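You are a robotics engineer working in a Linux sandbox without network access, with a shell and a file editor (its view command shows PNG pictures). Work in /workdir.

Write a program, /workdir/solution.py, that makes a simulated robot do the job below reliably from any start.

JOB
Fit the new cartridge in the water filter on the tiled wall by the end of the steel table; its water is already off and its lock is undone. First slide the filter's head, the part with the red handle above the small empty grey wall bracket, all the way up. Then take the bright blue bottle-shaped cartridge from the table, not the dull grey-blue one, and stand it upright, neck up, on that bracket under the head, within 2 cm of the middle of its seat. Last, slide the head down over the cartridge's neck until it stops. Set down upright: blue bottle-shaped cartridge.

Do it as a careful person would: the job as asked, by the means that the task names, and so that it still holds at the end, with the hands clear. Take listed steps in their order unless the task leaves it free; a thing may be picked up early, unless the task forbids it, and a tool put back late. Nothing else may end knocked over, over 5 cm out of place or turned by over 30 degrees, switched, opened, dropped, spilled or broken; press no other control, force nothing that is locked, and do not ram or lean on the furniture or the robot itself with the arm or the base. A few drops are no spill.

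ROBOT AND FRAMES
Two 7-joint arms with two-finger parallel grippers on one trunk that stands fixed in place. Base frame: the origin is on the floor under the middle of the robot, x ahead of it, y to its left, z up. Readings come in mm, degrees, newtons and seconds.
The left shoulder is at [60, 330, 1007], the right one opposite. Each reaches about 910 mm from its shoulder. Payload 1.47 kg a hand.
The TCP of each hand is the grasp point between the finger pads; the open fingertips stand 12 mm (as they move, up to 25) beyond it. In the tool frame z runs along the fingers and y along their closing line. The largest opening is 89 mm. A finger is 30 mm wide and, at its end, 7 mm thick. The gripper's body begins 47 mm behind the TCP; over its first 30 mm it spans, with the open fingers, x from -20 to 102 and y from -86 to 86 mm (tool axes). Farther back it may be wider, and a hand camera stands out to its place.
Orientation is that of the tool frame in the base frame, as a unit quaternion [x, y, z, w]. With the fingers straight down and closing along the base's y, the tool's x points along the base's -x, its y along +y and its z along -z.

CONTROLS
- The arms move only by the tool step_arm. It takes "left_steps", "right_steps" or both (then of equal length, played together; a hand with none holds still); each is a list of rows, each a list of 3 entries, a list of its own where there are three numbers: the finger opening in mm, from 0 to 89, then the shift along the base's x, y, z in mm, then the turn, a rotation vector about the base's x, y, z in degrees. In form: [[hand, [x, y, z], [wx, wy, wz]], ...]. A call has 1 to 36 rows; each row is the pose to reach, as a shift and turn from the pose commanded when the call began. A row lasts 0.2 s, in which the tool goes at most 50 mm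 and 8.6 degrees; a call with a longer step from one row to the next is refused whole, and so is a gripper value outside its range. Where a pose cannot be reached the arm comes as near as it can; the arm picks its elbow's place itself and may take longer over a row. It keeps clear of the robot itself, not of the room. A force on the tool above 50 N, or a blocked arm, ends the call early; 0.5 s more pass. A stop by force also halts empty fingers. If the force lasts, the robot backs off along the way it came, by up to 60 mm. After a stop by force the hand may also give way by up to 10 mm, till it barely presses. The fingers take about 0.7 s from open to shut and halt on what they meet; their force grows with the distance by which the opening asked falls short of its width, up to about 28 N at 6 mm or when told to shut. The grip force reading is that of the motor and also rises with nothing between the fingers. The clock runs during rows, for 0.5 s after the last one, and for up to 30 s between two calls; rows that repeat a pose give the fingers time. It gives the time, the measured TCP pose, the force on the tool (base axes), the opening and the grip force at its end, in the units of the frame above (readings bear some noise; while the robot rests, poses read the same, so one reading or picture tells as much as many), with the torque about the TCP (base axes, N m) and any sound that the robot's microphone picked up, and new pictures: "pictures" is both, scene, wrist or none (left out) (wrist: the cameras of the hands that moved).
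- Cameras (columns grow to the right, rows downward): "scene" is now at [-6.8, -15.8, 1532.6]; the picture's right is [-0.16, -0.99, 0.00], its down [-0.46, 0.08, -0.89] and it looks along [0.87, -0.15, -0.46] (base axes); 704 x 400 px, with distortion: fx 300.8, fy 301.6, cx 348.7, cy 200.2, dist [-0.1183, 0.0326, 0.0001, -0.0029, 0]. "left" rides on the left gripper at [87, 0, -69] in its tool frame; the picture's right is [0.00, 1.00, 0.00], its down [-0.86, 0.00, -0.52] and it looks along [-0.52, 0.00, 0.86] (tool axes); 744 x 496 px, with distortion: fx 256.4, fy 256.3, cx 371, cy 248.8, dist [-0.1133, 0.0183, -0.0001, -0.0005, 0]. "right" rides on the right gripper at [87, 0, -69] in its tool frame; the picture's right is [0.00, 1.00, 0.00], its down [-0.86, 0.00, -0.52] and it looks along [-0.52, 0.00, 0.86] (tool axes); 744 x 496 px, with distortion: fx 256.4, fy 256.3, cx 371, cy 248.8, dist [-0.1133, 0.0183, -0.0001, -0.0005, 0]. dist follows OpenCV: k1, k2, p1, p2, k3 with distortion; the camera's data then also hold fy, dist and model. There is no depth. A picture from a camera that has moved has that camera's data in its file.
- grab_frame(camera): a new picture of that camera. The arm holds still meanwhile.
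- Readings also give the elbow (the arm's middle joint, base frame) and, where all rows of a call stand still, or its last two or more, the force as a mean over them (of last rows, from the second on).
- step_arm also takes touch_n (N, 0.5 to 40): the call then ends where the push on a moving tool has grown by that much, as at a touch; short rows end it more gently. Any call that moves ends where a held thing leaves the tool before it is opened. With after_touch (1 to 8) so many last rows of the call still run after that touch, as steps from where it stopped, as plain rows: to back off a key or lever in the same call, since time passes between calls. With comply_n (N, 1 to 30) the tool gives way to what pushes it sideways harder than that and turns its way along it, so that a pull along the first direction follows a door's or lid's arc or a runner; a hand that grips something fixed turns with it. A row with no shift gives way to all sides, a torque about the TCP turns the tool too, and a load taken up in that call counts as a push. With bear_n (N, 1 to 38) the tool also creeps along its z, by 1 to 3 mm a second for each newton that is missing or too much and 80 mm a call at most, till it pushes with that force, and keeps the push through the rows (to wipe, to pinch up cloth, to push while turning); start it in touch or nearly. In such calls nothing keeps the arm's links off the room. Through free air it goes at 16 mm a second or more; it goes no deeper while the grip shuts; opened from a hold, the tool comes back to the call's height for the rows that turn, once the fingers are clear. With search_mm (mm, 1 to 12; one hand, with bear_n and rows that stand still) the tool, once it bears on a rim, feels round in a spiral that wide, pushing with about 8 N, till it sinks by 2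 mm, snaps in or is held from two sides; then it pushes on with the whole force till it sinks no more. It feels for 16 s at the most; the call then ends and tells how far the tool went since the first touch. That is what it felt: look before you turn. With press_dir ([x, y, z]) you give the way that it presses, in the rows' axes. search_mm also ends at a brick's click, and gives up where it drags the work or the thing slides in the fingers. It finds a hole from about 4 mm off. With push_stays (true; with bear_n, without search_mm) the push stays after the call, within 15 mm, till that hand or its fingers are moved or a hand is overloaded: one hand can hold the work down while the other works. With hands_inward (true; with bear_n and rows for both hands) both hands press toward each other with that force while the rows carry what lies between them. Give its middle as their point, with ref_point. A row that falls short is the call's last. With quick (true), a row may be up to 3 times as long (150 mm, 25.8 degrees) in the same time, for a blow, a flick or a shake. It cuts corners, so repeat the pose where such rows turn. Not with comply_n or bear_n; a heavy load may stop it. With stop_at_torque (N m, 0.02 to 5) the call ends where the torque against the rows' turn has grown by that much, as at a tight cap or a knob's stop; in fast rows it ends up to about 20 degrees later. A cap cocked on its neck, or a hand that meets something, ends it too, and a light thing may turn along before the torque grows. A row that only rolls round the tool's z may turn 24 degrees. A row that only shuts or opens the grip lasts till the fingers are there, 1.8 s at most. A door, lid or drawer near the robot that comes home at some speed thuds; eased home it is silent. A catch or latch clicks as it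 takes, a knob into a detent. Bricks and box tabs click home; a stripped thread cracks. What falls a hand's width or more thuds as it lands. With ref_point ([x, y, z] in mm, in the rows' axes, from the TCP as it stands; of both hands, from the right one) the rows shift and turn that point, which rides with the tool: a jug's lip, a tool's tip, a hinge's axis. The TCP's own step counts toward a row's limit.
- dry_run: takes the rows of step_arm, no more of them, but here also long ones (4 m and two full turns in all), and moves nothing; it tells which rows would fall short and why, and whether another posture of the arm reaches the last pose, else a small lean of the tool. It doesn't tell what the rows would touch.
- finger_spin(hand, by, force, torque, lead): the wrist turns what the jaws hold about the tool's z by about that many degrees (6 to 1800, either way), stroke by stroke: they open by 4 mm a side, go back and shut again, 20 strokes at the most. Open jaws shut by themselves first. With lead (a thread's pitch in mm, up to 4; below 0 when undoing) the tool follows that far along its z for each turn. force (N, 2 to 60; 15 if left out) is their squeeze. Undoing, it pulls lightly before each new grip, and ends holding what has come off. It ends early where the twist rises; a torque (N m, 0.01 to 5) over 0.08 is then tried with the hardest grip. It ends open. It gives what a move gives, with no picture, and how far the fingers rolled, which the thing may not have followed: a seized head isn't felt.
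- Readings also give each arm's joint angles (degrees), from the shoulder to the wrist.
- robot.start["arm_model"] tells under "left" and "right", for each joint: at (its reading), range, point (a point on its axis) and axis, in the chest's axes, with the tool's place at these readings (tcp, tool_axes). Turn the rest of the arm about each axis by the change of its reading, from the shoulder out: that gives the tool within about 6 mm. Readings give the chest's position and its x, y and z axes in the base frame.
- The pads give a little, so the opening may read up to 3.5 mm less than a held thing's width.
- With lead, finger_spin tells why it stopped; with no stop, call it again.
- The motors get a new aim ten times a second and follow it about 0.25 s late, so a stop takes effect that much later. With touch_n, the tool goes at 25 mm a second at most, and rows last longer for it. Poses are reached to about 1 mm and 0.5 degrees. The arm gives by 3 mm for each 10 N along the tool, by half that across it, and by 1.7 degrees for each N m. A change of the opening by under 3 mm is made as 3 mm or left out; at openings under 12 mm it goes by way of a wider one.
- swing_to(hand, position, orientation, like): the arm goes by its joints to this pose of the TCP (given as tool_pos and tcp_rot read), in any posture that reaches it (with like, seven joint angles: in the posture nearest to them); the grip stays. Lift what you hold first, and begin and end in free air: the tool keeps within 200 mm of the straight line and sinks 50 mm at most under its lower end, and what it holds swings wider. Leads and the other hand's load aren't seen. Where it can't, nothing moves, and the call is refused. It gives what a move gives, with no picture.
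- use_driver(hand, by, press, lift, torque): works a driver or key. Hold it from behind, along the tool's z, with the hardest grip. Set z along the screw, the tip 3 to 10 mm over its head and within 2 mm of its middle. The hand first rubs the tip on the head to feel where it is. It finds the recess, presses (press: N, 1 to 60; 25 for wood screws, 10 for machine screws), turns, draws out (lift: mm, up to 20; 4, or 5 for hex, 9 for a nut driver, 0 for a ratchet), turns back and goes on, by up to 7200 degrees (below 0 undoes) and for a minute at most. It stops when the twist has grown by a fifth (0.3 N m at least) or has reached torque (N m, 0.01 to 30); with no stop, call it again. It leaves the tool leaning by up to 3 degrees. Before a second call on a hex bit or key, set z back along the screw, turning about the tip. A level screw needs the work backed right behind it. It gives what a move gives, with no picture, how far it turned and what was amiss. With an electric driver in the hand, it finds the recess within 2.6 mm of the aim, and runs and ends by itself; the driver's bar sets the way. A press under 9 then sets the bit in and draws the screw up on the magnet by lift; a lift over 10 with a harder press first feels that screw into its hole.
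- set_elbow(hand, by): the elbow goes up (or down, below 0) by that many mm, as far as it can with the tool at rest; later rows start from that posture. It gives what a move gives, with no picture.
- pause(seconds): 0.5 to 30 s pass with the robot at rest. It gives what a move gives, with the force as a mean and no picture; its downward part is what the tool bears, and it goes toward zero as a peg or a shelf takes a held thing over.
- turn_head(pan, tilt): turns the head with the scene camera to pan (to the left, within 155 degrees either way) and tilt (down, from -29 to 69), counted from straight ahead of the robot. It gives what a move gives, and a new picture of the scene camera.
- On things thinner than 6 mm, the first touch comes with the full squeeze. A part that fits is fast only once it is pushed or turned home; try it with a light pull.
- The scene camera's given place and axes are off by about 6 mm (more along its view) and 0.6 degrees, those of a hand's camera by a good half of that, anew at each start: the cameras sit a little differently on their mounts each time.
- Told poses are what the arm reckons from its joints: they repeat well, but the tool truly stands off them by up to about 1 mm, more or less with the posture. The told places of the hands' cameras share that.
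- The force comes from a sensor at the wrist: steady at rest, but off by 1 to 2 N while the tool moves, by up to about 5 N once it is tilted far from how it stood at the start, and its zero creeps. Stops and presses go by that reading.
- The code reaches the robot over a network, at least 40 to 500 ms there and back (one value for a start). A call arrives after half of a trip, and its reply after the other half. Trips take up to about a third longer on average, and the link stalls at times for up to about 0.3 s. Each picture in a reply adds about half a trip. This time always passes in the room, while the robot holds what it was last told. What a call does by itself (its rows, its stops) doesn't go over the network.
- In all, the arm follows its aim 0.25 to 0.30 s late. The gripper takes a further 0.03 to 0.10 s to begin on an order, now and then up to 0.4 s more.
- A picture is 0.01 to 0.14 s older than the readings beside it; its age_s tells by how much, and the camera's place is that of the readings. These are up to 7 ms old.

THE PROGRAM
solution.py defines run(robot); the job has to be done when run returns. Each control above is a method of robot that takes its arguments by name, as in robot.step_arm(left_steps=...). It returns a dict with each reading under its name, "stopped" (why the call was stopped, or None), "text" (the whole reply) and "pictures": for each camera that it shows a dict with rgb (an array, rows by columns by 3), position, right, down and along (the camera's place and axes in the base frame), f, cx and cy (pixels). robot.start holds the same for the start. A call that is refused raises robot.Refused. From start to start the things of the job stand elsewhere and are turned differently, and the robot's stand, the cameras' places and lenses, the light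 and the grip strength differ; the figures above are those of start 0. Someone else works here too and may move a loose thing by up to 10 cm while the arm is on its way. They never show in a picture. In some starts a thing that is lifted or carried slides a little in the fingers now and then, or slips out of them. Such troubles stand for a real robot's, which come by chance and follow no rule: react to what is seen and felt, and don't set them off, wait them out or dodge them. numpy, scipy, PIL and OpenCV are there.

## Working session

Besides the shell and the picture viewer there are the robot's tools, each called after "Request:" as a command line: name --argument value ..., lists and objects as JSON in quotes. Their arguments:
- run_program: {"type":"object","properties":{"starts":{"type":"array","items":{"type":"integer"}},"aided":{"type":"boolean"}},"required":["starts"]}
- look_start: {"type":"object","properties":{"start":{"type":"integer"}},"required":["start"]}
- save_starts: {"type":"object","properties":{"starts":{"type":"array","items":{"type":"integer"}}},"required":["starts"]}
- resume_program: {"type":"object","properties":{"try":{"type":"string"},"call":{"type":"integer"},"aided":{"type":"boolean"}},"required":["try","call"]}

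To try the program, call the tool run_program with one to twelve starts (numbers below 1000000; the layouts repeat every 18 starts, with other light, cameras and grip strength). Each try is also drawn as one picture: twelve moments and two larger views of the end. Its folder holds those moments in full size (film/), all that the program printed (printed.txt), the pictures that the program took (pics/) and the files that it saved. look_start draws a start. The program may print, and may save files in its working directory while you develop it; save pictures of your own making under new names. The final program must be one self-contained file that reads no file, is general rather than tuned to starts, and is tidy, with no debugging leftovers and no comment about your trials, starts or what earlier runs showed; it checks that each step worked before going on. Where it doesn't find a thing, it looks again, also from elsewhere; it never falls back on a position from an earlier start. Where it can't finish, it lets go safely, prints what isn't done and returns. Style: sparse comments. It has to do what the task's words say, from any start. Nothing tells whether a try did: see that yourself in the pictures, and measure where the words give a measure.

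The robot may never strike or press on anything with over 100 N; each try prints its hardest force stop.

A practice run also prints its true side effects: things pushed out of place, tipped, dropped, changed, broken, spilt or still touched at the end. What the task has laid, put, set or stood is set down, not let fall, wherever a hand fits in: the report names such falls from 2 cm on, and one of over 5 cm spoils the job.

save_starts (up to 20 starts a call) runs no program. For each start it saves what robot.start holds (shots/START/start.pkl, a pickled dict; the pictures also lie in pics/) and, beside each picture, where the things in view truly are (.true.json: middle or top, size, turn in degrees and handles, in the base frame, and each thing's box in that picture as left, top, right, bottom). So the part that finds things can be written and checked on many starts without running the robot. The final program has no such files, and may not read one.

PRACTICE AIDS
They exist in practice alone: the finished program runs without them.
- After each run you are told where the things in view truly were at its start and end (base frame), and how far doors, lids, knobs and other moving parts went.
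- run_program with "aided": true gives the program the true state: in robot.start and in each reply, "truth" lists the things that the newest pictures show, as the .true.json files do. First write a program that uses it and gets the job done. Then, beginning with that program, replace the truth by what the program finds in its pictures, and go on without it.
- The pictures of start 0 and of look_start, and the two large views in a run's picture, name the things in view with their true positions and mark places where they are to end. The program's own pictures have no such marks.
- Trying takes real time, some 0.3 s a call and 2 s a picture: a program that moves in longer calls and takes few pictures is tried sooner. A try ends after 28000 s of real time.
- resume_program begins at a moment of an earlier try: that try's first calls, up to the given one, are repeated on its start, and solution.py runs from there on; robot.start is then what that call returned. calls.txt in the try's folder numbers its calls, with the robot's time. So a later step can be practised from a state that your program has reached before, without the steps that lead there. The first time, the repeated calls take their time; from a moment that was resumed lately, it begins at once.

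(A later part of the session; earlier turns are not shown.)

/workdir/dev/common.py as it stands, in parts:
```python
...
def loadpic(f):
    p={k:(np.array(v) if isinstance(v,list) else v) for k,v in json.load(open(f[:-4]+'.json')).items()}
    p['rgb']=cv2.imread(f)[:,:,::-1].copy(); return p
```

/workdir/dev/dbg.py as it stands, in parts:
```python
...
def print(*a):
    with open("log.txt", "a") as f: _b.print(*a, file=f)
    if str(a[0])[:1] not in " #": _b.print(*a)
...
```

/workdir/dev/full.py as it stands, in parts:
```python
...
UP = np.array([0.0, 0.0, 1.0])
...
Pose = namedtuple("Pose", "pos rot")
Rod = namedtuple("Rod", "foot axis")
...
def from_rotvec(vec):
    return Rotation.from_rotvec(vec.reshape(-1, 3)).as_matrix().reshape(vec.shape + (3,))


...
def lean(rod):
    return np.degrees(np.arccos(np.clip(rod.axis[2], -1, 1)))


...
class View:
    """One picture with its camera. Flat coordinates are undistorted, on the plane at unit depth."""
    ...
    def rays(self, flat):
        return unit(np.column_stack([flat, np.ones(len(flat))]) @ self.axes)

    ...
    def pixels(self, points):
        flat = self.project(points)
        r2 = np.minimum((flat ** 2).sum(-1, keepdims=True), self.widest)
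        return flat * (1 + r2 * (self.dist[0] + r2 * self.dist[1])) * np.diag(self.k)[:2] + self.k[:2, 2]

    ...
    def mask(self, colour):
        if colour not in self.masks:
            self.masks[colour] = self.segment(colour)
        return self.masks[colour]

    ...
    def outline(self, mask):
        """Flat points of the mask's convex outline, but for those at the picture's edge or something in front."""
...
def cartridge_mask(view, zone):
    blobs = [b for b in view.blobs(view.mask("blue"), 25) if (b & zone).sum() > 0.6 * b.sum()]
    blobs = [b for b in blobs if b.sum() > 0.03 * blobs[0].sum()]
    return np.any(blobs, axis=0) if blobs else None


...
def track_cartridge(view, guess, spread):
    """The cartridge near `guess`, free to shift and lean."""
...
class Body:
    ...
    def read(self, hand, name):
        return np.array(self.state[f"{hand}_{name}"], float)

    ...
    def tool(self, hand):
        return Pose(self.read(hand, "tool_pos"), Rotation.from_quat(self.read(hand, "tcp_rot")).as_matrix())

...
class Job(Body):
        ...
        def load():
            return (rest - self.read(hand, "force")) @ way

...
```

```bash
cd /workdir/runs; for s in 1 3 14 2 4 10; do echo "== $s"; grep -E '^#|^Try|^Stop' 012_start$s/log.txt | grep -vE 'park|allows' | sed 's/ cpu[0-9]*//' | tr '\n' ';' | cut -c1-1500; echo; done
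```

```text
== 1
#3 t10.4 travel right True;#5 t17.2 travel left True;#9 t31.2 travel left True;# strength left [-91. -50.  75. 141.  41. -22.  56.] 43.0;#19 t48.6 push_to_stop left 62.95012528131383 True;#23 t55.7 slide_head 60.0 ;#25 t62.2 travel left True;#30 t73.6 travel left True;#43 t88.6 sense_held left 28.8637785559509;#43 t88.6 grip left ;#43 t88.6 take ;#43 t88.6 put_on_seat left False;#44 t95.4 travel left True;#45 t95.4 sense_held left 7.832623234229865;#48 t101.2 sense_held left 1.262518858153504;#50 t104.4 set_down left 880.0 ;#53 t110.5 put_on_table left ;#55 t116.0 travel left True;#60 t127.3 travel left True;#73 t142.5 sense_held left 1.6962198044058654;#73 t142.5 grip left ;#73 t142.5 take ;#75 t147.8 travel left True;#76 t147.8 sense_held left 4.040717175302133;#79 t155.0 sense_held left 1.0621048659796308;#81 t159.1 sense_held left 0.24367071076820895;#83 t162.4 set_down left 950.0 ;#85 t165.6 put_on_seat left True;#86 t169.4 travel left True;# strength left [  0.  -3.   8. 120.  71. -58. -57.] 34.0;#94 t185.1 push_to_stop left -59.12879537445906 True;#98 t191.4 slide_head 0.0 ;

== 3
#5 t16.2 travel right True;#8 t27.9 travel left True;#12 t39.9 travel left False;#13 t42.1 travel left True;# strength left [ 68.  60. -88.  80. -46. -13. 126.] 27.7;#22 t60.6 push_to_stop left 61.86456983545327 True;#26 t67.6 slide_head 60.0 ;#30 t81.1 travel left True;#34 t91.3 travel right True;#47 t111.8 sense_held right 5.494075783190842;#47 t111.8 grip right ;#47 t111.8 take ;#47 t111.8 put_on_seat right False;#49 t120.0 travel right True;#50 t120.0 sense_held right 0.9752754014865399;#53 t126.1 sense_held right 9.846951117127288;#55 t130.5 set_down right 880.0 ;#58 t138.2 put_on_table right ;#60 t144.3 travel right True;#65 t157.4 travel left True;#78 t175.7 sense_held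 left 1.4222050041694365;#78 t175.7 grip left ;#78 t175.7 take ;#80 t182.7 travel left True;#81 t182.7 sense_held left 1.1770512915557827;#84 t190.8 sense_held left 0.5567832775286076;#86 t195.4 sense_held left 0.6108611066274511;#88 t199.8 set_down left 950.0 ;#90 t203.2 put_on_seat left True;#92 t211.4 travel left True;# strength left [ 67.  60. -78.  70.  63.  -0.  -5.] 28.7;#100 t229.1 push_to_stop left -60.378461132577286 True;#104 t235.5 slide_head 0.0 ;

== 14
#3 t11.6 travel left True;#6 t22.7 travel right True;#14 t38.0 travel right True;#16 t43.8 travel left True;#19 t51.6 travel left True;# strength left [-126.  -42.   99.  128.   38.  -45.   32.] 42.5;#27 t67.8 push_to_stop left 61.04644118592114 True;#31 t76.1 slide_head 60.0 ;#33 t84.5 travel left True;#38 t96.8 travel left True;#51 t112.9 sense_held left 35.24978380925492;#51 t112.9 grip left ;#51 t112.9 take ;#54 t124.2 travel left True;#55 t124.2 sense_held left 35.15738436593303;#58 t132.2 sense_held left 5.721543216776772;#60 t135.9 sense_held left 1.8197325127774717;#62 t139.4 set_down left 950.0 ;#64 t142.7 put_on_seat left True;#65 t147.0 travel left True;# strength left [-110.  -35.   76.  127.   16.  -23.   20.] 31.9;#72 t162.3 push_to_stop left -57.266703805798215 True;#76 t168.8 slide_head 0.0 ;

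== 2
#3 t10.4 travel right True;#5 t17.4 travel left True;#10 t34.0 travel left True;# strength left [-137.  -93.   48.  131.  -53.  -57.  150.] 28.6;#26 t59.8 push_to_stop left 63.06645150190934 True;#30 t66.0 slide_head 60.0 ;#34 t80.9 travel left True;#39 t93.0 travel left True;#52 t108.2 sense_held left 32.85697005765902;#52 t108.2 grip left ;#52 t108.2 take ;#52 t108.2 put_on_seat left False;#53 t115.2 travel left True;#54 t115.2 sense_held left 29.45401182261327;#57 t120.8 sense_held left 3.7748581240781505;#59 t124.2 set_down left 880.0 ;#62 t130.3 put_on_table left ;#64 t137.2 travel left True;#69 t149.8 travel left True;#82 t165.2 sense_held left 40.31963303194959;#82 t165.2 grip left ;#82 t165.2 take ;#82 t165.2 put_on_seat left False;#83 t171.3 travel left True;#84 t171.3 sense_held left 25.18085152732633;#87 t176.8 sense_held left 1.1005416146252773;#89 t180.2 set_down left 880.0 ;#92 t186.3 put_on_table left ;#94 t193.2 travel left True;#99 t205.0 travel left True;#112 t220.4 sense_held left 3.078287332271311;#112 t220.4 grip left ;#112 t220.4 take ;#114 t227.2 travel left True;#115 t227.2 sense_held left 2.211899990176793;#118 t234.5 sense_held left 1.3309819755936259;#120 t238.5 sense_held left 0.03794187601892209;#122 t241.8 set_down left 950.0 ;#124 t245.9 put_on_seat left True;#125 t249.7 travel left True;# strength left [  28.  -28.  -37.  126. -120.   45.  109.] 22.2;#133 t266.0 push_to_stop left -57.726717062871785 True;#137 t272.3 slide_head 0.0 ;

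== 4
#3 t10.1 travel right True;#5 t17.6 travel left True;#9 t29.1 travel left True;# strength left [-143.  -92.   48.  135.  -46.  -65.  124.] 30.8;#25 t54.9 push_to_stop left 62.959482672022204 True;#29 t62.0 slide_head 60.0 ;#33 t76.8 travel left True;#38 t89.8 travel left True;#51 t106.1 sense_held left 57.279537249846555;#51 t106.1 grip left ;#51 t106.1 take ;#51 t106.1 put_on_seat left False;#52 t110.2 travel left True;#53 t110.2 sense_held left 29.80692566377497;#56 t115.9 sense_held left 0.7724510666798172;#58 t119.9 set_down left 880.0 ;#61 t126.7 put_on_table left ;#63 t132.4 travel left True;#68 t143.6 travel left True;#81 t159.5 sense_held left 99.06479816175771;#81 t159.5 grip left ;#81 t159.5 take ;#81 t159.5 put_on_seat left False;#83 t166.8 travel left True;#84 t166.8 sense_held left 97.34010287059948;#87 t173.5 sense_held left 0.8880144219473154;#89 t177.2 set_down left 880.0 ;#92 t184.1 put_on_table left ;#94 t190.1 travel left True;#99 t201.2 travel left True;#112 t219.4 sense_held left 0.7627650539866143;#112 t219.4 grip left ;#112 t219.4 take ;#114 t225.3 travel left True;#115 t225.3 sense_held left 1.3509038587800735;#118 t232.9 sense_held left 1.0609749816679472;#120 t237.2 sense_held left 46.37052611834686;#122 t241.6 set_down left 950.0 ;#124 t244.9 put_on_seat left True;#126 t251.8 travel left True;# strength left [-101.  -48.   63.  118.  145.    5. -104.] 37.4;#133 t266.9 push_to_stop left -58.16210372272576 True;#137 t273.4 slide_head 0.0 ;

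== 10
#6 t18.3 travel left True;#9 t27.3 travel right True;#13 t38.3 travel right True;# strength right [-112.  -60.  100.   77.  -10.   -6.   69.] 28.5;#21 t54.5 push_to_stop right 60.34972159214658 True;#25 t61.0 slide_head 60.0 ;#27 t68.2 travel right True;#32 t81.5 travel right False;#33 t86.0 travel right True;#46 t100.8 sense_held right 34.66240961716415;#46 t100.8 grip right ;#46 t100.8 take ;#48 t108.8 travel right True;#49 t108.8 sense_held right 32.806968659280514;#52 t117.6 sense_held right 0.7135897317721338;#54 t121.7 sense_held right 2.7703253777208325;#56 t125.0 set_down right 950.0 ;#58 t129.1 put_on_seat right True;#59 t133.0 travel right True;# strength right [-115.  -55.  105.   69.   -0.    0.   53.] 31.7;#66 t148.1 push_to_stop right -59.636067595812165 True;#70 t154.4 slide_head 0.0 ;
```

View /workdir/runs/012_start2/film.png

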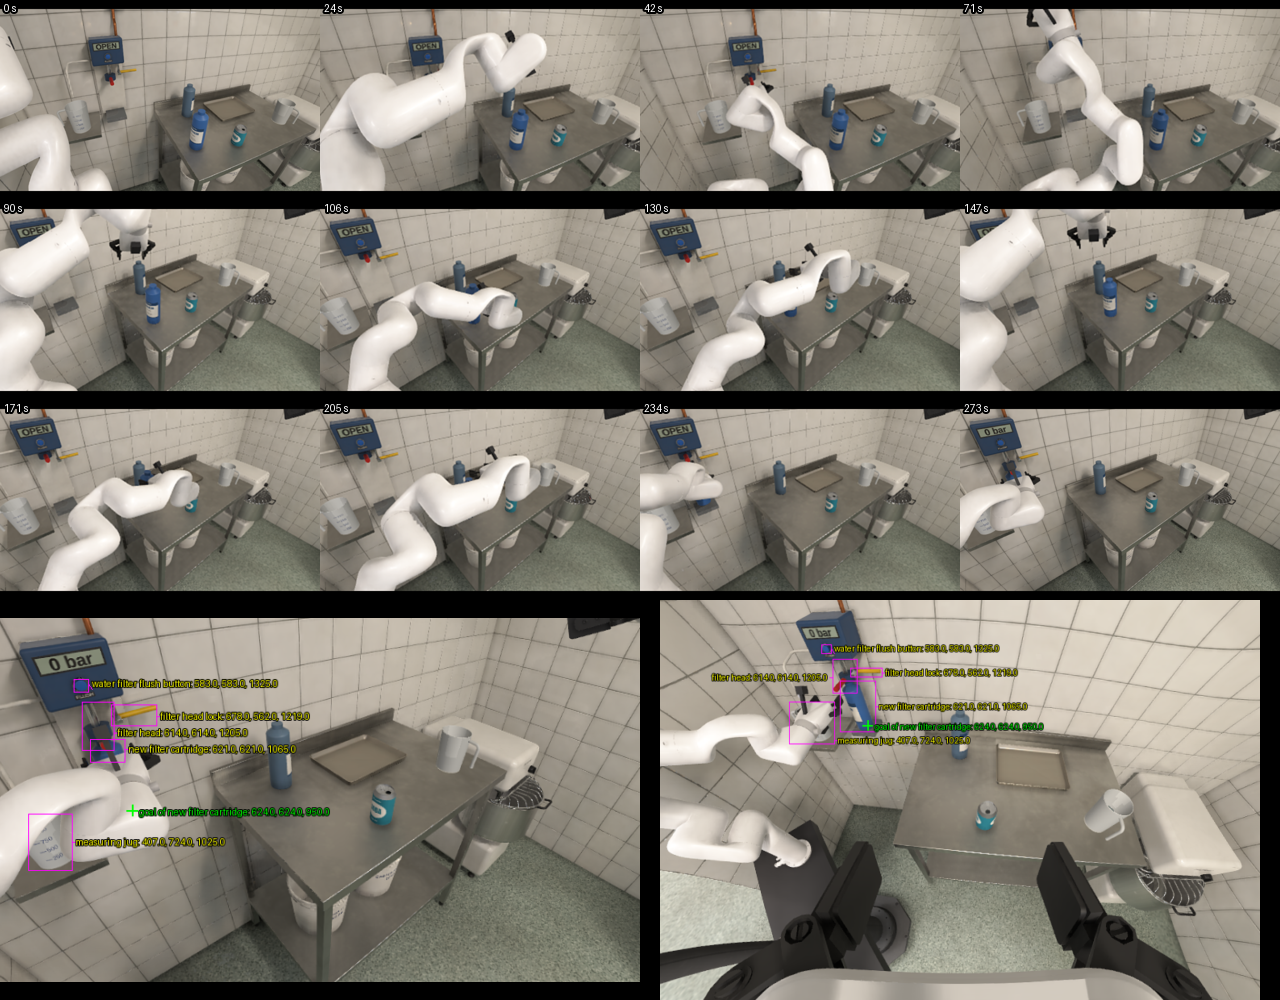

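```bash
cd /workdir/runs; for s in 1 14 2 4 10; do echo "== $s"; grep -E 'track_cartridge' 012_start$s/log.txt | sed 's/track_cartridge: //' | cut -c1-110; done; ls 012_start4/pics | head -50 | tr '\n' ' '; cat ../dev/mont.py
```

```text
== 1
  #43 mid[ 708.1  -46.2 1006.5] lean2.2 ERR[-3.9 -0.2 -1.5] tilt0
  #45 mid[ 762.7  202.6 1033. ] lean1.1 ERR[ 1.7  0.6 -3. ] tilt2
  #48 mid[759.9 201.3 992.5] lean0.4 ERR[ 1.9  0.3 -3.5] tilt1
  #73 mid[ 764.4  200.8 1033.4] lean0.3 ERR[ 3.4 -1.2 -1.6] tilt0
  #76 mid[ 531.6  462.3 1079.3] lean0.4 ERR[ 2.6  2.3 -1.7] tilt0
  #79 mid[ 623.7  555.3 1083.6] lean0.1 ERR[ 2.7  2.3 -1.4] tilt0
  #81 mid[ 623.7  554.8 1063.3] lean0.1 ERR[ 2.7  2.8 -1.7] tilt0
  #85 mid[ 623.6  554.8 1063.6] lean0.4 ERR[ 2.6  2.8 -1.4] tilt0
  #99 mid[ 624.1  555.1 1064.5] lean0.5 ERR[ 3.1  3.1 -0.5] tilt0
== 14
  #51 mid[ 683.9    8.5 1032.9] lean11.4 ERR[ -4.1 -17.5  -0.1] tilt0
  #55 mid[ 576.   538.8 1077.7] lean10.2 ERR[ 2.   0.8 -2.3] tilt10
  #58 mid[ 658.3  654.8 1078.3] lean0.8 ERR[ 1.3 -0.2 -1.7] tilt1
  #60 mid[ 659.2  655.7 1063.1] lean0.4 ERR[ 2.2  0.7 -1.9] tilt1
  #64 mid[ 660.4  656.1 1062.9] lean0.2 ERR[ 2.4  1.1 -2.1] tilt0
  #77 mid[ 658.8  654.9 1063.8] lean1.5 ERR[ 0.8 -0.1 -1.2] tilt0
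== 2
  #52 mid[ 627.6  102.5 1007.9] lean5.3 ERR[-4.4 -2.5 -1.1] tilt0
  #54 mid[ 701.9  152.1 1035.4] lean8.6 ERR[ 4.9  5.1 -0.6] tilt5
  #57 mid[697.5 143.8 995.2] lean0.9 ERR[ 6.5  6.8 -1.8] tilt4
  #82 mid[683.7 128.1 998.2] lean4.0 ERR[-3.3 -3.9  0.2] tilt0
  #84 mid[ 703.1  151.2 1034.3] lean6.6 ERR[ 6.1  4.2 -0.7] tilt4
  #87 mid[697.1 142.3 995. ] lean1.6 ERR[ 6.1  5.3 -1. ] tilt2
  #112 mid[ 691.9  138.  1031.7] lean0.6 ERR[ 2.9  4.  -2.3] tilt0
  #115 mid[ 548.3  515.7 1083. ] lean0.7 ERR[ 2.3  2.7 -2. ] tilt1
  #118 mid[ 622.3  623.5 1082. ] lean0.4 ERR[ 1.3  2.5 -2. ] tilt0
  #120 mid[ 622.7  623.8 1062.5] lean0.5 ERR[ 1.7  2.8 -2.5] tilt0
  #124 mid[ 622.8  623.4 1062.5] lean0.3 ERR[ 1.8  2.4 -2.5] tilt0
  #138 mid[ 622.6  622.9 1063.1] lean0.3 ERR[ 1.6  1.9 -1.9] tilt0
== 4
  #51 mid[ 586.    33.3 1037.5] lean17.6 ERR[ -1.  -25.7   3.5] tilt0
  #53 mid[ 564.6   96.3 1034.4] lean8.8 ERR[ -2.4 -12.7  -4.6] tilt17
  #56 mid[562.9  83.2 995.9] lean0.5 ERR[ -2.1 -13.8  -3.1] tilt9
  #81 mid[ 566.6   73.6 1044.7] lean30.3 ERR[ -1.4 -40.4  10.7] tilt0
  #84 mid[ 720.2  352.6 1043. ] lean30.3 ERR[ 3.2 -1.4 -3. ] tilt31
  #87 mid[753.9 337.9 993.8] lean0.3 ERR[ 3.9 -2.1 -1.2] tilt0
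  #112 mid[ 752.9  338.8 1035.3] lean0.4 ERR[ 3.9 -2.2 -0.7] tilt0
  #115 mid[ 469.8  605.7 1084.2] lean0.5 ERR[ 2.8  1.7 -0.8] tilt0
  #118 mid[ 590.2  660.1 1082.2] lean0.4 ERR[ 4.2  1.1 -0.8] tilt1
  #120 mid[ 610.6  658.3 1069.8] lean16.7 ERR[23.6 -0.7  4.8] tilt1
  #124 mid[ 589.6  660.4 1064.1] lean0.5 ERR[ 2.6  1.4 -0.9] tilt0
  #138 mid[ 588.8  662.1 1062.9] lean0.1 ERR[ 1.8  3.1 -2.1] tilt0
== 10
  #46 mid[ 438.  -365.6 1033.9] lean10.7 ERR[ -1.  -15.6  -0.1] tilt0
  #49 mid[ 745.5  -26.6 1085.3] lean11.0 ERR[ 3.5 -0.6 -1.7] tilt11
  #52 mid[ 884.8   -0.7 1081.8] lean0.4 ERR[ 4.8  0.3 -1.2] tilt0
  #54 mid[ 883.3   -0.6 1063.8] lean0.6 ERR[ 3.3  0.4 -1.2] tilt0
  #58 mid[ 883.3   -0.9 1064.3] lean0.7 ERR[ 3.3  0.1 -0.7] tilt0
  #71 mid[ 883.1   -1.4 1065.3] lean0.5 ERR[ 3.1 -0.4  0.3] tilt0
000_left.json 000_left.png 000_right.json 000_right.png 000_scene.json 000_scene.png 008_left.json 008_left.png 023_left.json 023_left.png 038_left.json 038_left.png 045_scene.json 045_scene.png 046_left.json 046_left.png 047_right.json 047_right.png 051_scene.json 051_scene.png 052_left.json 052_left.png 053_right.json 053_right.png 057_left.json 057_left.png 059_left.json 059_left.png 061_left.json 061_left.png 065_left.json 065_left.png 068_left.json 068_left.png 071_left.json 071_left.png 082_scene.json 082_scene.png 083_left.json 083_left.png 084_right.json 084_right.png 088_scene.json 088_scene.png 089_left.json 089_left.png 090_right.json 090_right.png 093_left.json 093_left.png import sys,cv2,numpy as np
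out,cols,scale=sys.argv[1],int(sys.argv[2]),float(sys.argv[3]);ims=[]
for f in sys.argv[4:]:
    im=cv2.imread(f);c=np.zeros((496,744,3),np.uint8)
    k=min(744/im.shape[1],496/im.shape[0],1);im=cv2.resize(im,None,fx=k,fy=k,interpolation=cv2.INTER_AREA)[:496,:744];c[:im.shape[0],:im.shape[1]]=im
    c=cv2.resize(c,None,fx=scale,fy=scale,interpolation=cv2.INTER_AREA)
    cv2.putText(c,'/'.join(f.split('/')[-3::2])[-34:],(3,14),0,0.45,(0,0,255),1);ims.append(c)
while len(ims)%cols: ims.append(ims[0]*0)
cv2.imwrite(out,np.vstack([np.hstack(ims[i:i+cols]) for i in range(0,len(ims),cols)]))
```

```bash
cd /workdir/dev; cat > h1.py <<'E'
import sys,re,glob,numpy as np,cv2
from full import *
from common import loadpic
def pic_at(run,n):
    # n counts the program's calls
    fs=sorted(glob.glob(f'../runs/{run}/pics/*.png'))
    return [f for f in fs if int(f.split('/')[-1][:3])==n]
if __name__=='__main__':
    out=[]
    for a in sys.argv[1:]:
        f=f'../runs/{a.split(":")[0]}/pics/{a.split(":")[1]}.png'
        v=View(loadpic(f),True);m=cartridge_mask(v,np.ones((v.height,v.width),bool));im=v.rgb[:,:,::-1].copy()
        for c,col in((v.mask('hidden'),(0,255,255)),(m,(0,255,0))):
            cv2.drawContours(im,cv2.findContours(c.astype(np.uint8),cv2.RETR_LIST,cv2.CHAIN_APPROX_NONE)[0],-1,col,1)
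        o=v.outline(m)
        for p in v.pixels(v.origin+v.rays(o)*100): cv2.circle(im,tuple(p.astype(int).tolist()),2,(0,0,255),-1)
        out.append(im)
    while len(out)%2: out.append(out[0]*0)
    cv2.imwrite('/tmp/o.png',np.vstack([np.hstack(out[i:i+2]) for i in range(0,len(out),2)]))
E
grep -n grab_frame ../runs/012_start4/calls.txt | cut -c1-60 | tr '\n' ' '; echo; ls ../runs/012_start4/pics/*.png | xargs -n1 basename | tr '\n' ' '; echo;  ls ../runs/012_start10/pics/*.png | xargs -n1 basename | tr '\n' ' '; echo; ls ../runs/012_start2/pics/*.png | xargs -n1 basename | tr '\n' ' '
```

```text
6:6 17.8 s grab_frame 18:18 39.8 s grab_frame 29:29 62.2 s grab_frame 35:35 78.3 s grab_frame 36:36 78.7 s grab_frame 40:40 91.3 s grab_frame 41:41 91.6 s grab_frame 44:44 97.2 s grab_frame 46:46 99.8 s grab_frame 48:48 102.1 s grab_frame 51:51 106.3 s grab_frame 53:53 110.4 s grab_frame 56:56 116.0 s grab_frame 65:65 133.8 s grab_frame 66:66 134.1 s grab_frame 70:70 145.1 s grab_frame 71:71 145.3 s grab_frame 74:74 150.9 s grab_frame 76:76 153.4 s grab_frame 78:78 155.7 s grab_frame 81:81 159.7 s grab_frame 84:84 167.0 s grab_frame 87:87 173.7 s grab_frame 96:96 191.5 s grab_frame 97:97 191.8 s grab_frame 101:101 202.7 s grab_frame 102:102 203.0 s grab_frame 105:105 209.4 s grab_frame 107:107 212.1 s grab_frame 109:109 214.5 s grab_frame 112:112 219.5 s grab_frame 115:115 225.5 s grab_frame 118:118 233.1 s grab_frame 120:120 237.3 s grab_frame 124:124 245.1 s grab_frame 127:127 252.1 s grab_frame 137:137 273.6 s grab_frame 138:138 273.9 s grab_frame 
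000_left.png 000_right.png 000_scene.png 008_left.png 023_left.png 038_left.png 045_scene.png 046_left.png 047_right.png 051_scene.png 052_left.png 053_right.png 057_left.png 059_left.png 061_left.png 065_left.png 068_left.png 071_left.png 082_scene.png 083_left.png 084_right.png 088_scene.png 089_left.png 090_right.png 093_left.png 096_left.png 098_left.png 101_left.png 105_left.png 109_left.png 118_scene.png 119_left.png 120_right.png 123_scene.png 124_left.png 125_right.png 128_left.png 130_left.png 133_left.png 136_left.png 139_left.png 143_left.png 145_left.png 150_left.png 153_left.png 165_left.png 166_left.png 
000_left.png 000_right.png 000_scene.png 014_right.png 020_right.png 034_right.png 038_scene.png 039_left.png 040_right.png 046_scene.png 047_left.png 048_right.png 052_right.png 054_right.png 056_right.png 060_right.png 064_right.png 069_right.png 071_right.png 076_right.png 079_right.png 091_right.png 092_right.png 
000_left.png 000_right.png 000_scene.png 008_left.png 025_left.png 039_left.png 046_scene.png 047_left.png 048_right.png 052_scene.png 053_left.png 054_right.png 058_left.png 060_left.png 062_left.png 066_left.png 069_left.png 072_left.png 083_scene.png 084_left.png 085_right.png 089_scene.png 090_left.png 091_right.png 094_left.png 096_left.png 099_left.png 102_left.png 105_left.png 108_left.png 118_scene.png 119_left.png 120_right.png 124_scene.png 125_left.png 126_right.png 129_left.png 131_left.png 133_left.png 137_left.png 140_left.png 144_left.png 146_left.png 150_left.png 153_left.png 165_left.png 166_left.png 
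```

```bash
cd /workdir/dev; python3 h1.py 012_start4:065_left 012_start4:101_left 012_start4:143_left 012_start4:145_left 012_start10:060_right 012_start2:066_left
```

```text
(no output)
```

View /tmp/o.png

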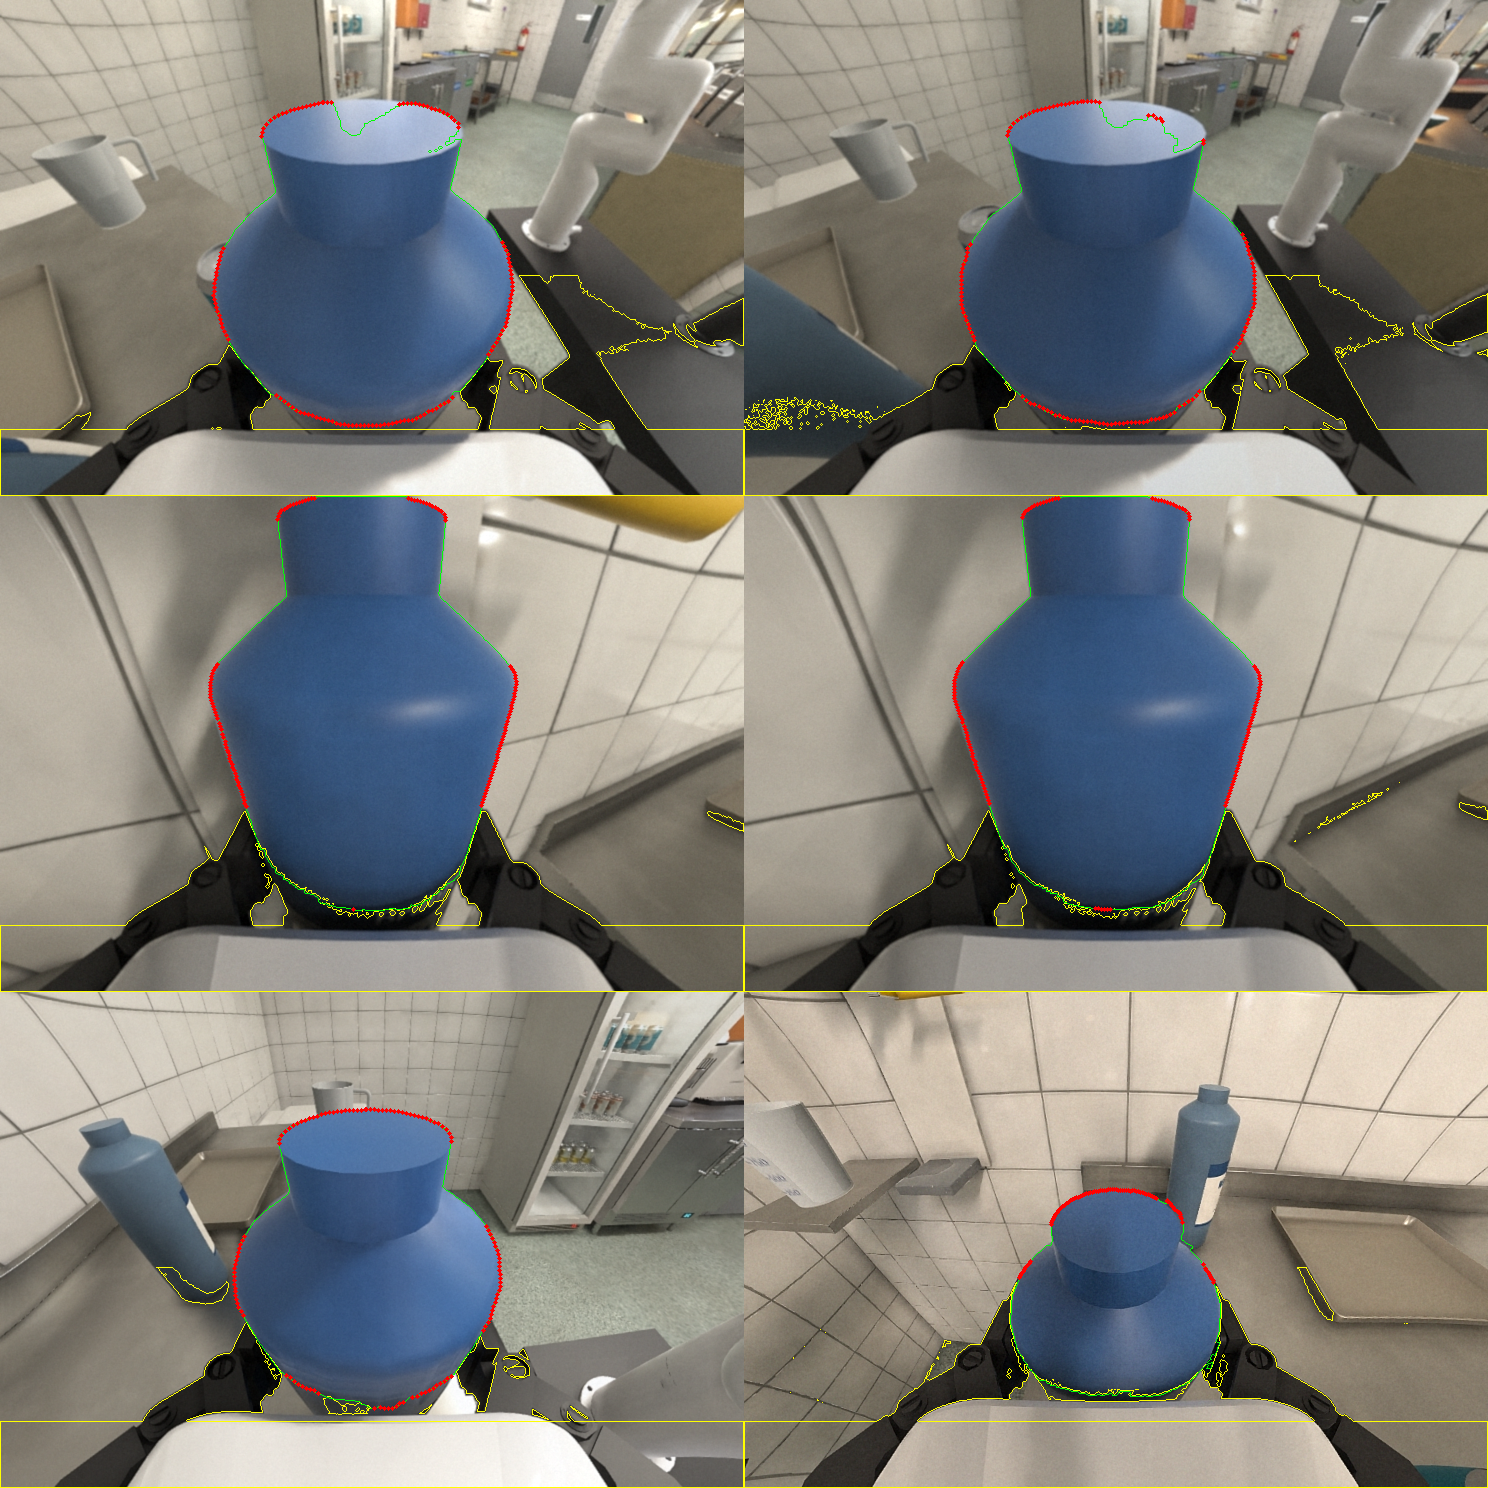

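```bash
cd /workdir/runs; grep -E '^ +#(3[89]|4[0-4]) ' 012_start1/log.txt | cut -c1-170; echo; grep -E '^ +#(4[89]|5[0-2]|7[89]|8[0-2]|11[01]) ' 012_start2/log.txt | cut -c1-170; echo; grep track_c 012_start3/log.txt | cut -c1-110; grep -h camera_shift 012_start2/log.txt | head -12 | tr '\n' ' '; sed -n 40,43p 012_start1/calls.txt | cut -c1-250; cat 012_start2/pics/066_left.json | cut -c1-600
```

```text
  #38 find_cartridge: (1, 'mid[714.2 -47.5 995. ] lean0.0 ERR[1.2 0.5 0. ] tilt0')
    #39 t84.4 l n6 d[37.4 -6.4 -7. ] tnNone p[712.0, -46.4, 1026.7] F[0.8, 1.2, -0.7] w88.9  
  #40 find_cartridge: (1, 'mid[713.5 -50.6 995. ] lean0.0 ERR[ 0.5 -2.6  0. ] tilt0')
    #41 t86.2 l n4 d[0 0 0] tnNone p[712.3, -46.9, 1027.5] F[0.4, 0.5, -0.7] w75.1  
    #42 t88.6 l n6 d[-0.  -0.2 38.7] tnNone p[712.3, -47.0, 1065.6] F[0.8, 1.2, -9.5] w74.9  
  #43 track_cartridge: mid[ 708.1  -46.2 1006.5] lean2.2 ERR[-3.9 -0.2 -1.5] tilt0
    #44 t95.4 l n11 d[ 47.9 248.8  28.6] tnNone p[760.1, 201.9, 1093.7] F[1.2, 0.8, -9.1] w74.9  

    #48 t103.9 l n6 d[24.9 29.8 -7.1] tnNone p[633.9, 106.9, 1026.3] F[-0.1, -0.1, -0.1] w88.8  
  #49 find_cartridge: (1, 'mid[635.7 109.  995. ] lean0.0 ERR[2.7 4.  0. ] tilt0')
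    #50 t105.8 l n4 d[0 0 0] tnNone p[633.9, 106.6, 1026.4] F[0.3, -0.1, -0.2] w75.2  
    #51 t108.2 l n6 d[-0.1  0.  39.8] tnNone p[633.8, 106.9, 1065.8] F[-0.3, -0.1, -9.4] w75.2  
  #52 track_cartridge: mid[ 627.6  102.5 1007.9] lean5.3 ERR[-4.4 -2.5 -1.1] tilt0
    #78 t160.9 l n6 d[22.5 31.3 -7.4] tnNone p[688.0, 131.9, 1026.1] F[-0.2, -0.1, -0.3] w88.4  
  #79 find_cartridge: (1, 'mid[689.8 135.3 995. ] lean0.0 ERR[2.8 4.3 0. ] tilt0')
    #80 t162.8 l n4 d[0 0 0] tnNone p[687.8, 131.7, 1026.3] F[0.2, 0.4, 0.3] w74.8  
    #81 t165.2 l n6 d[ 0.1  0.5 39.9] tnNone p[688.4, 133.1, 1066.2] F[-0.1, 0.0, -9.5] w74.4  
  #82 track_cartridge: mid[683.7 128.1 998.2] lean4.0 ERR[-3.3 -3.9  0.2] tilt0
    #110 t218.4 l n4 d[0 0 0] tnNone p[690.3, 135.5, 1026.9] F[-0.5, -0.2, -0.3] w75.2  
    #111 t220.4 l n6 d[ 0.  -0.1 39.3] tnNone p[690.6, 135.4, 1066.0] F[-0.2, -0.1, -9.2] w75.2  

  #47 track_cartridge: mid[ 531.4 -404.  1033.2] lean89.4 ERR[ 0.4 -0.  -3.8] tilt90
  #50 track_cartridge: mid[ 458.2 -297.  1035.5] lean0.2 ERR[ 2.2 -4.  -0.5] tilt1
  #53 track_cartridge: mid[ 458.7 -292.5  994.9] lean3.2 ERR[ 1.7 -0.5 -0.1] tilt0
  #78 track_cartridge: mid[ 455.2 -296.  1033. ] lean0.3 ERR[-0.8 -4.  -1. ] tilt0
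  #81 track_cartridge: mid[ 761.1   92.3 1082.7] lean0.5 ERR[ 3.1 -1.7 -1.3] tilt0
  #84 track_cartridge: mid[ 882.9   49.3 1082.3] lean0.1 ERR[ 2.9 -1.7 -0.7] tilt0
  #86 track_cartridge: mid[ 882.5   49.2 1064.1] lean0.1 ERR[ 2.5 -1.8 -0.9] tilt0
  #90 track_cartridge: mid[ 882.3   49.5 1064.1] lean0.2 ERR[ 2.3 -1.5 -0.9] tilt0
  #105 track_cartridge: mid[ 883.   50. 1066.] lean0.5 ERR[ 3. -1.  1.] tilt0
  #None camera_shift: [-4.2 -0.5  7.9]   #None camera_shift: [  4.6  -0.4 -11.3]   #6 camera_shift: [  5.    0.1 -10.6]   #19 camera_shift: [  5.2   0.4 -10.9]   #30 camera_shift: [  4.6   0.2 -10.5]   #36 camera_shift: [  5.   -0.3 -10.4]   #37 camera_shift: [-2.5  1.2  8.1]   #42 camera_shift: None   #67 camera_shift: [-2.6  1.1  8.1]   #72 camera_shift: [-2.3  1.   8.2]   #97 camera_shift: [-2.6  1.1  8.1] 40 84.5 s grab_frame
41 86.2 s step_arm
42 88.6 s step_arm
43 88.7 s grab_frame
{"position": [604.4, 73.0, 1159.5], "right": [0.7549, -0.6558, -0.0025], "down": [-0.4475, -0.5123, -0.733], "along": [0.4793, 0.5545, -0.6802], "f": 256.4, "cx": 371.0, "cy": 248.8, "fy": 256.3, "dist": [-0.1133, 0.0183, -0.0001, -0.0005, 0], "model": "radial", "age_s": 0.048}
```

```bash
cd /workdir/dev; cat > h2.py <<'E'
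import re,glob,pickle,numpy as np
from full import *
from common import loadpic
D=[]
num=lambda s:np.array([float(x) for x in re.findall(r'-?\d+\.?\d*',s)])
for run in sorted(glob.glob('../runs/0*')):
    try: log=open(run+'/log.txt').read().split('\n')
    except OSError: continue
    grabs=[int(l.split()[0]) for l in open(run+'/calls.txt') if 'grab_frame' in l]
    pics=[f for f in sorted(glob.glob(run+'/pics/*.png')) if 'scene' not in f and '/000_' not in f]
    if len(grabs)!=len(pics): print('skip',run,len(grabs),len(pics));continue
    M=dict(zip(grabs,pics));sh={'left':[],'right':[]};k=0
    for i,l in enumerate(log):
        m=re.match(r'\s+#(\w+) camera_shift: \[(.*)\]',l)
        if m and m[1]!='None' and int(m[1]) in M: sh['left' if 'left' in M[int(m[1])] else 'right'].append(num(m[2]))
        m=re.match(r'\s+#(\d+) track_cartridge: mid\[(.*)\] lean(\S+) ERR\[(.*)\] tilt(\d+)',l)
        if m:
            f=M[int(m[1])];h='left' if 'left' in f else 'right'
            D.append(dict(f=f,mid=num(m[2])-num(m[4]),tilt=int(m[5]),shift=np.median(sh[h],0) if sh[h] else np.zeros(3),held='sense_held' in log[i+1]))
pickle.dump(D,open('held.pkl','wb'));print(len(D),sum(d['held'] for d in D))
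E
python3 h2.py
cat > h3.py <<'E'
import os; os.environ['OPENBLAS_NUM_THREADS']='1'
import sys,pickle,numpy as np,time
from full import *
import full
from common import loadpic
np.set_printoptions(precision=1,suppress=True,linewidth=170)
D=pickle.load(open('held.pkl','rb'));CAM=np.array([[0,1,0],[-.857,0,-.515],[-.515,0,.857]])
rng=np.random.default_rng(0);res=[]
for d in D:
    if not d['held'] or d['tilt']>1: continue
    v=View(loadpic(d['f']),True);R=v.axes.T@CAM;tool=Pose(v.origin-R@(87,0,-69),R);v.origin+=R@d['shift']
    true=Rod(d['mid']-UP*115,UP);row=[]
    for slide,pitch in((0,0),(35,0),(0,6),(20,-6)):
        ax=from_rotvec(R[:,1]*np.radians(pitch))@UP;h=tool.pos[2]-true.foot[2]
        g=Rod(true.foot+UP*h-ax*(h-slide),ax)
        r=track_cartridge(v,g,*eval(sys.argv[1]))
        row.append((99,99,99) if r is None else (lean(r),np.linalg.norm((r.foot-true.foot)[:2]),r.foot[2]-true.foot[2]))
    row=np.array(row);res.append(row)
    if np.abs(row[:,0]).max()>2.5 or np.abs(row[:,2]).max()>6: print(d['f'][8:],'h%.0f'%h,*row.T)
res=np.array(res);print(len(res),'lean',np.percentile(res[...,0],[50,90,100]),'xy',np.percentile(res[...,1],[50,90,100]),'z',np.percentile(res[...,2],[0,50,100]))
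E
python3 h3.py '[(10,10,10,3,3)]'
```

```text
78 60
009_start17/pics/056_right.png h128 [ 0.2 99.   0.2  0.2] [ 3.9 99.   3.9  3.8] [-0. 99. -0. -0.]
009_start17/pics/059_right.png h128 [ 0.3 99.   0.3  0.3] [ 4.  99.   4.   3.9] [-0.8 99.  -0.8 -0.8]
009_start17/pics/063_right.png h128 [ 0.2 99.   0.2  0.2] [ 3.9 99.   3.9  3.9] [-0.5 99.  -0.5 -0.5]
009_start7/pics/055_right.png h146 [6.9 6.9 6.9 6.9] [25.4 25.5 25.5 25.5] [0. 0. 0. 0.]
009_start9/pics/053_right.png h131 [ 0.3 99.   0.3  0.3] [ 2.8 99.   2.8  2.8] [-1.1 99.  -1.1 -1.1]
009_start9/pics/056_right.png h131 [ 0.4 99.   0.4  0.4] [ 3.3 99.   3.3  3.3] [-0.8 99.  -0.8 -0.8]
009_start9/pics/060_right.png h131 [ 0.2 99.   0.2  0.2] [ 3.5 99.   3.5  3.5] [-0.7 99.  -0.7 -0.7]
009_start9/pics/090_right.png h130 [ 0.5 99.   0.5  0.5] [ 3.2 99.   3.2  3.3] [-1.9 99.  -1.9 -1.9]
009_start9/pics/094_right.png h139 [0.5 0.5 5.1 0.6] [ 4.   4.  15.7  4. ] [-0.9 -0.9  0.4 -0.9]
009_start9/pics/098_right.png h139 [0.5 0.5 5.3 0.5] [ 3.   3.  16.2  3. ] [-1.  -1.   0.4 -1. ]
009_start9/pics/100_right.png h139 [0.3 0.3 5.4 0.3] [ 3.7  3.7 16.1  3.7] [-0.6 -0.6  0.8 -0.6]
012_start1/pics/055_left.png h172 [2.3 2.3 2.3 3.4] [ 8.5  8.5  8.4 12.1] [-1.4 -1.4 -1.4 -1.3]
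012_start1/pics/091_left.png h129 [ 0.3 50.4  0.2  0.3] [  3.3 126.2   3.4   3.3] [-1.6 76.2 -1.6 -1.6]
012_start1/pics/095_left.png h132 [ 0.4 52.9  0.4  0.4] [  3.  131.2   3.1   2.9] [-1.7 80.9 -1.7 -1.7]
012_start1/pics/099_left.png h132 [ 0.1 52.9  0.1  0.1] [  3.5 131.7   3.6   3.5] [-1.4 81.2 -1.4 -1.4]
012_start1/pics/101_left.png h132 [ 0.1 52.6  0.1  0.1] [  3.9 130.9   3.9   3.8] [-1.7 80.1 -1.7 -1.7]
012_start10/pics/060_right.png h146 [10.7 10.7 10.7 10.7] [36.9 36.9 36.9 37. ] [1.9 1.9 1.9 1.9]
012_start14/pics/063_left.png h146 [11.4 11.4 11.4 11.4] [40.9 40.9 40.8 40.9] [2.3 2.3 2.3 2.3]
012_start2/pics/066_left.png h166 [5.3 5.3 5.4 5.8] [15.6 15.6 15.9 17. ] [-0.5 -0.5 -0.5 -0.4]
012_start2/pics/102_left.png h177 [4.1 4.1 4.2 4.7] [13.2 13.2 13.6 15.2] [0.5 0.5 0.5 0.6]
012_start3/pics/069_right.png h118 [3.2 3.2 3.2 3.2] [6.2 6.2 6.2 6.3] [0.1 0.1 0.1 0.1]
012_start3/pics/099_left.png h130 [0.3 0.7 0.3 0.3] [3.6 2.9 3.6 3.6] [-1. 35. -1. -1.]
012_start3/pics/103_left.png h130 [0.5 0.8 0.5 0.5] [4.  2.9 4.1 4. ] [-1.2 35.  -1.2 -1.2]
012_start3/pics/107_left.png h130 [0.1 0.5 0.1 0.1] [3.4 2.4 3.4 3.4] [-0.7 35.  -0.7 -0.7]
012_start3/pics/109_left.png h130 [0.1 0.6 0.1 0.1] [3.1 2.1 3.1 3.1] [-0.8 35.  -0.8 -0.8]
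012_start4/pics/065_left.png h147 [10.6 20.4 10.6 10.6] [37.8 69.3 37.7 37.8] [ 2.7 12.3  2.7  2.7]
012_start4/pics/101_left.png h146 [11. 99. 11. 11.] [38.9 99.  38.9 38.9] [ 1.9 99.   1.9  1.9]
012_start4/pics/145_left.png h129 [16.7  0.4 16.7 16.7] [56.7  4.7 56.7 56.7] [ 9.7 -0.6  9.7  9.7]
48 lean [ 0.5 11.3 99. ] xy [  3.9  40.6 131.7] z [-3.5 -0.8 99. ]
```

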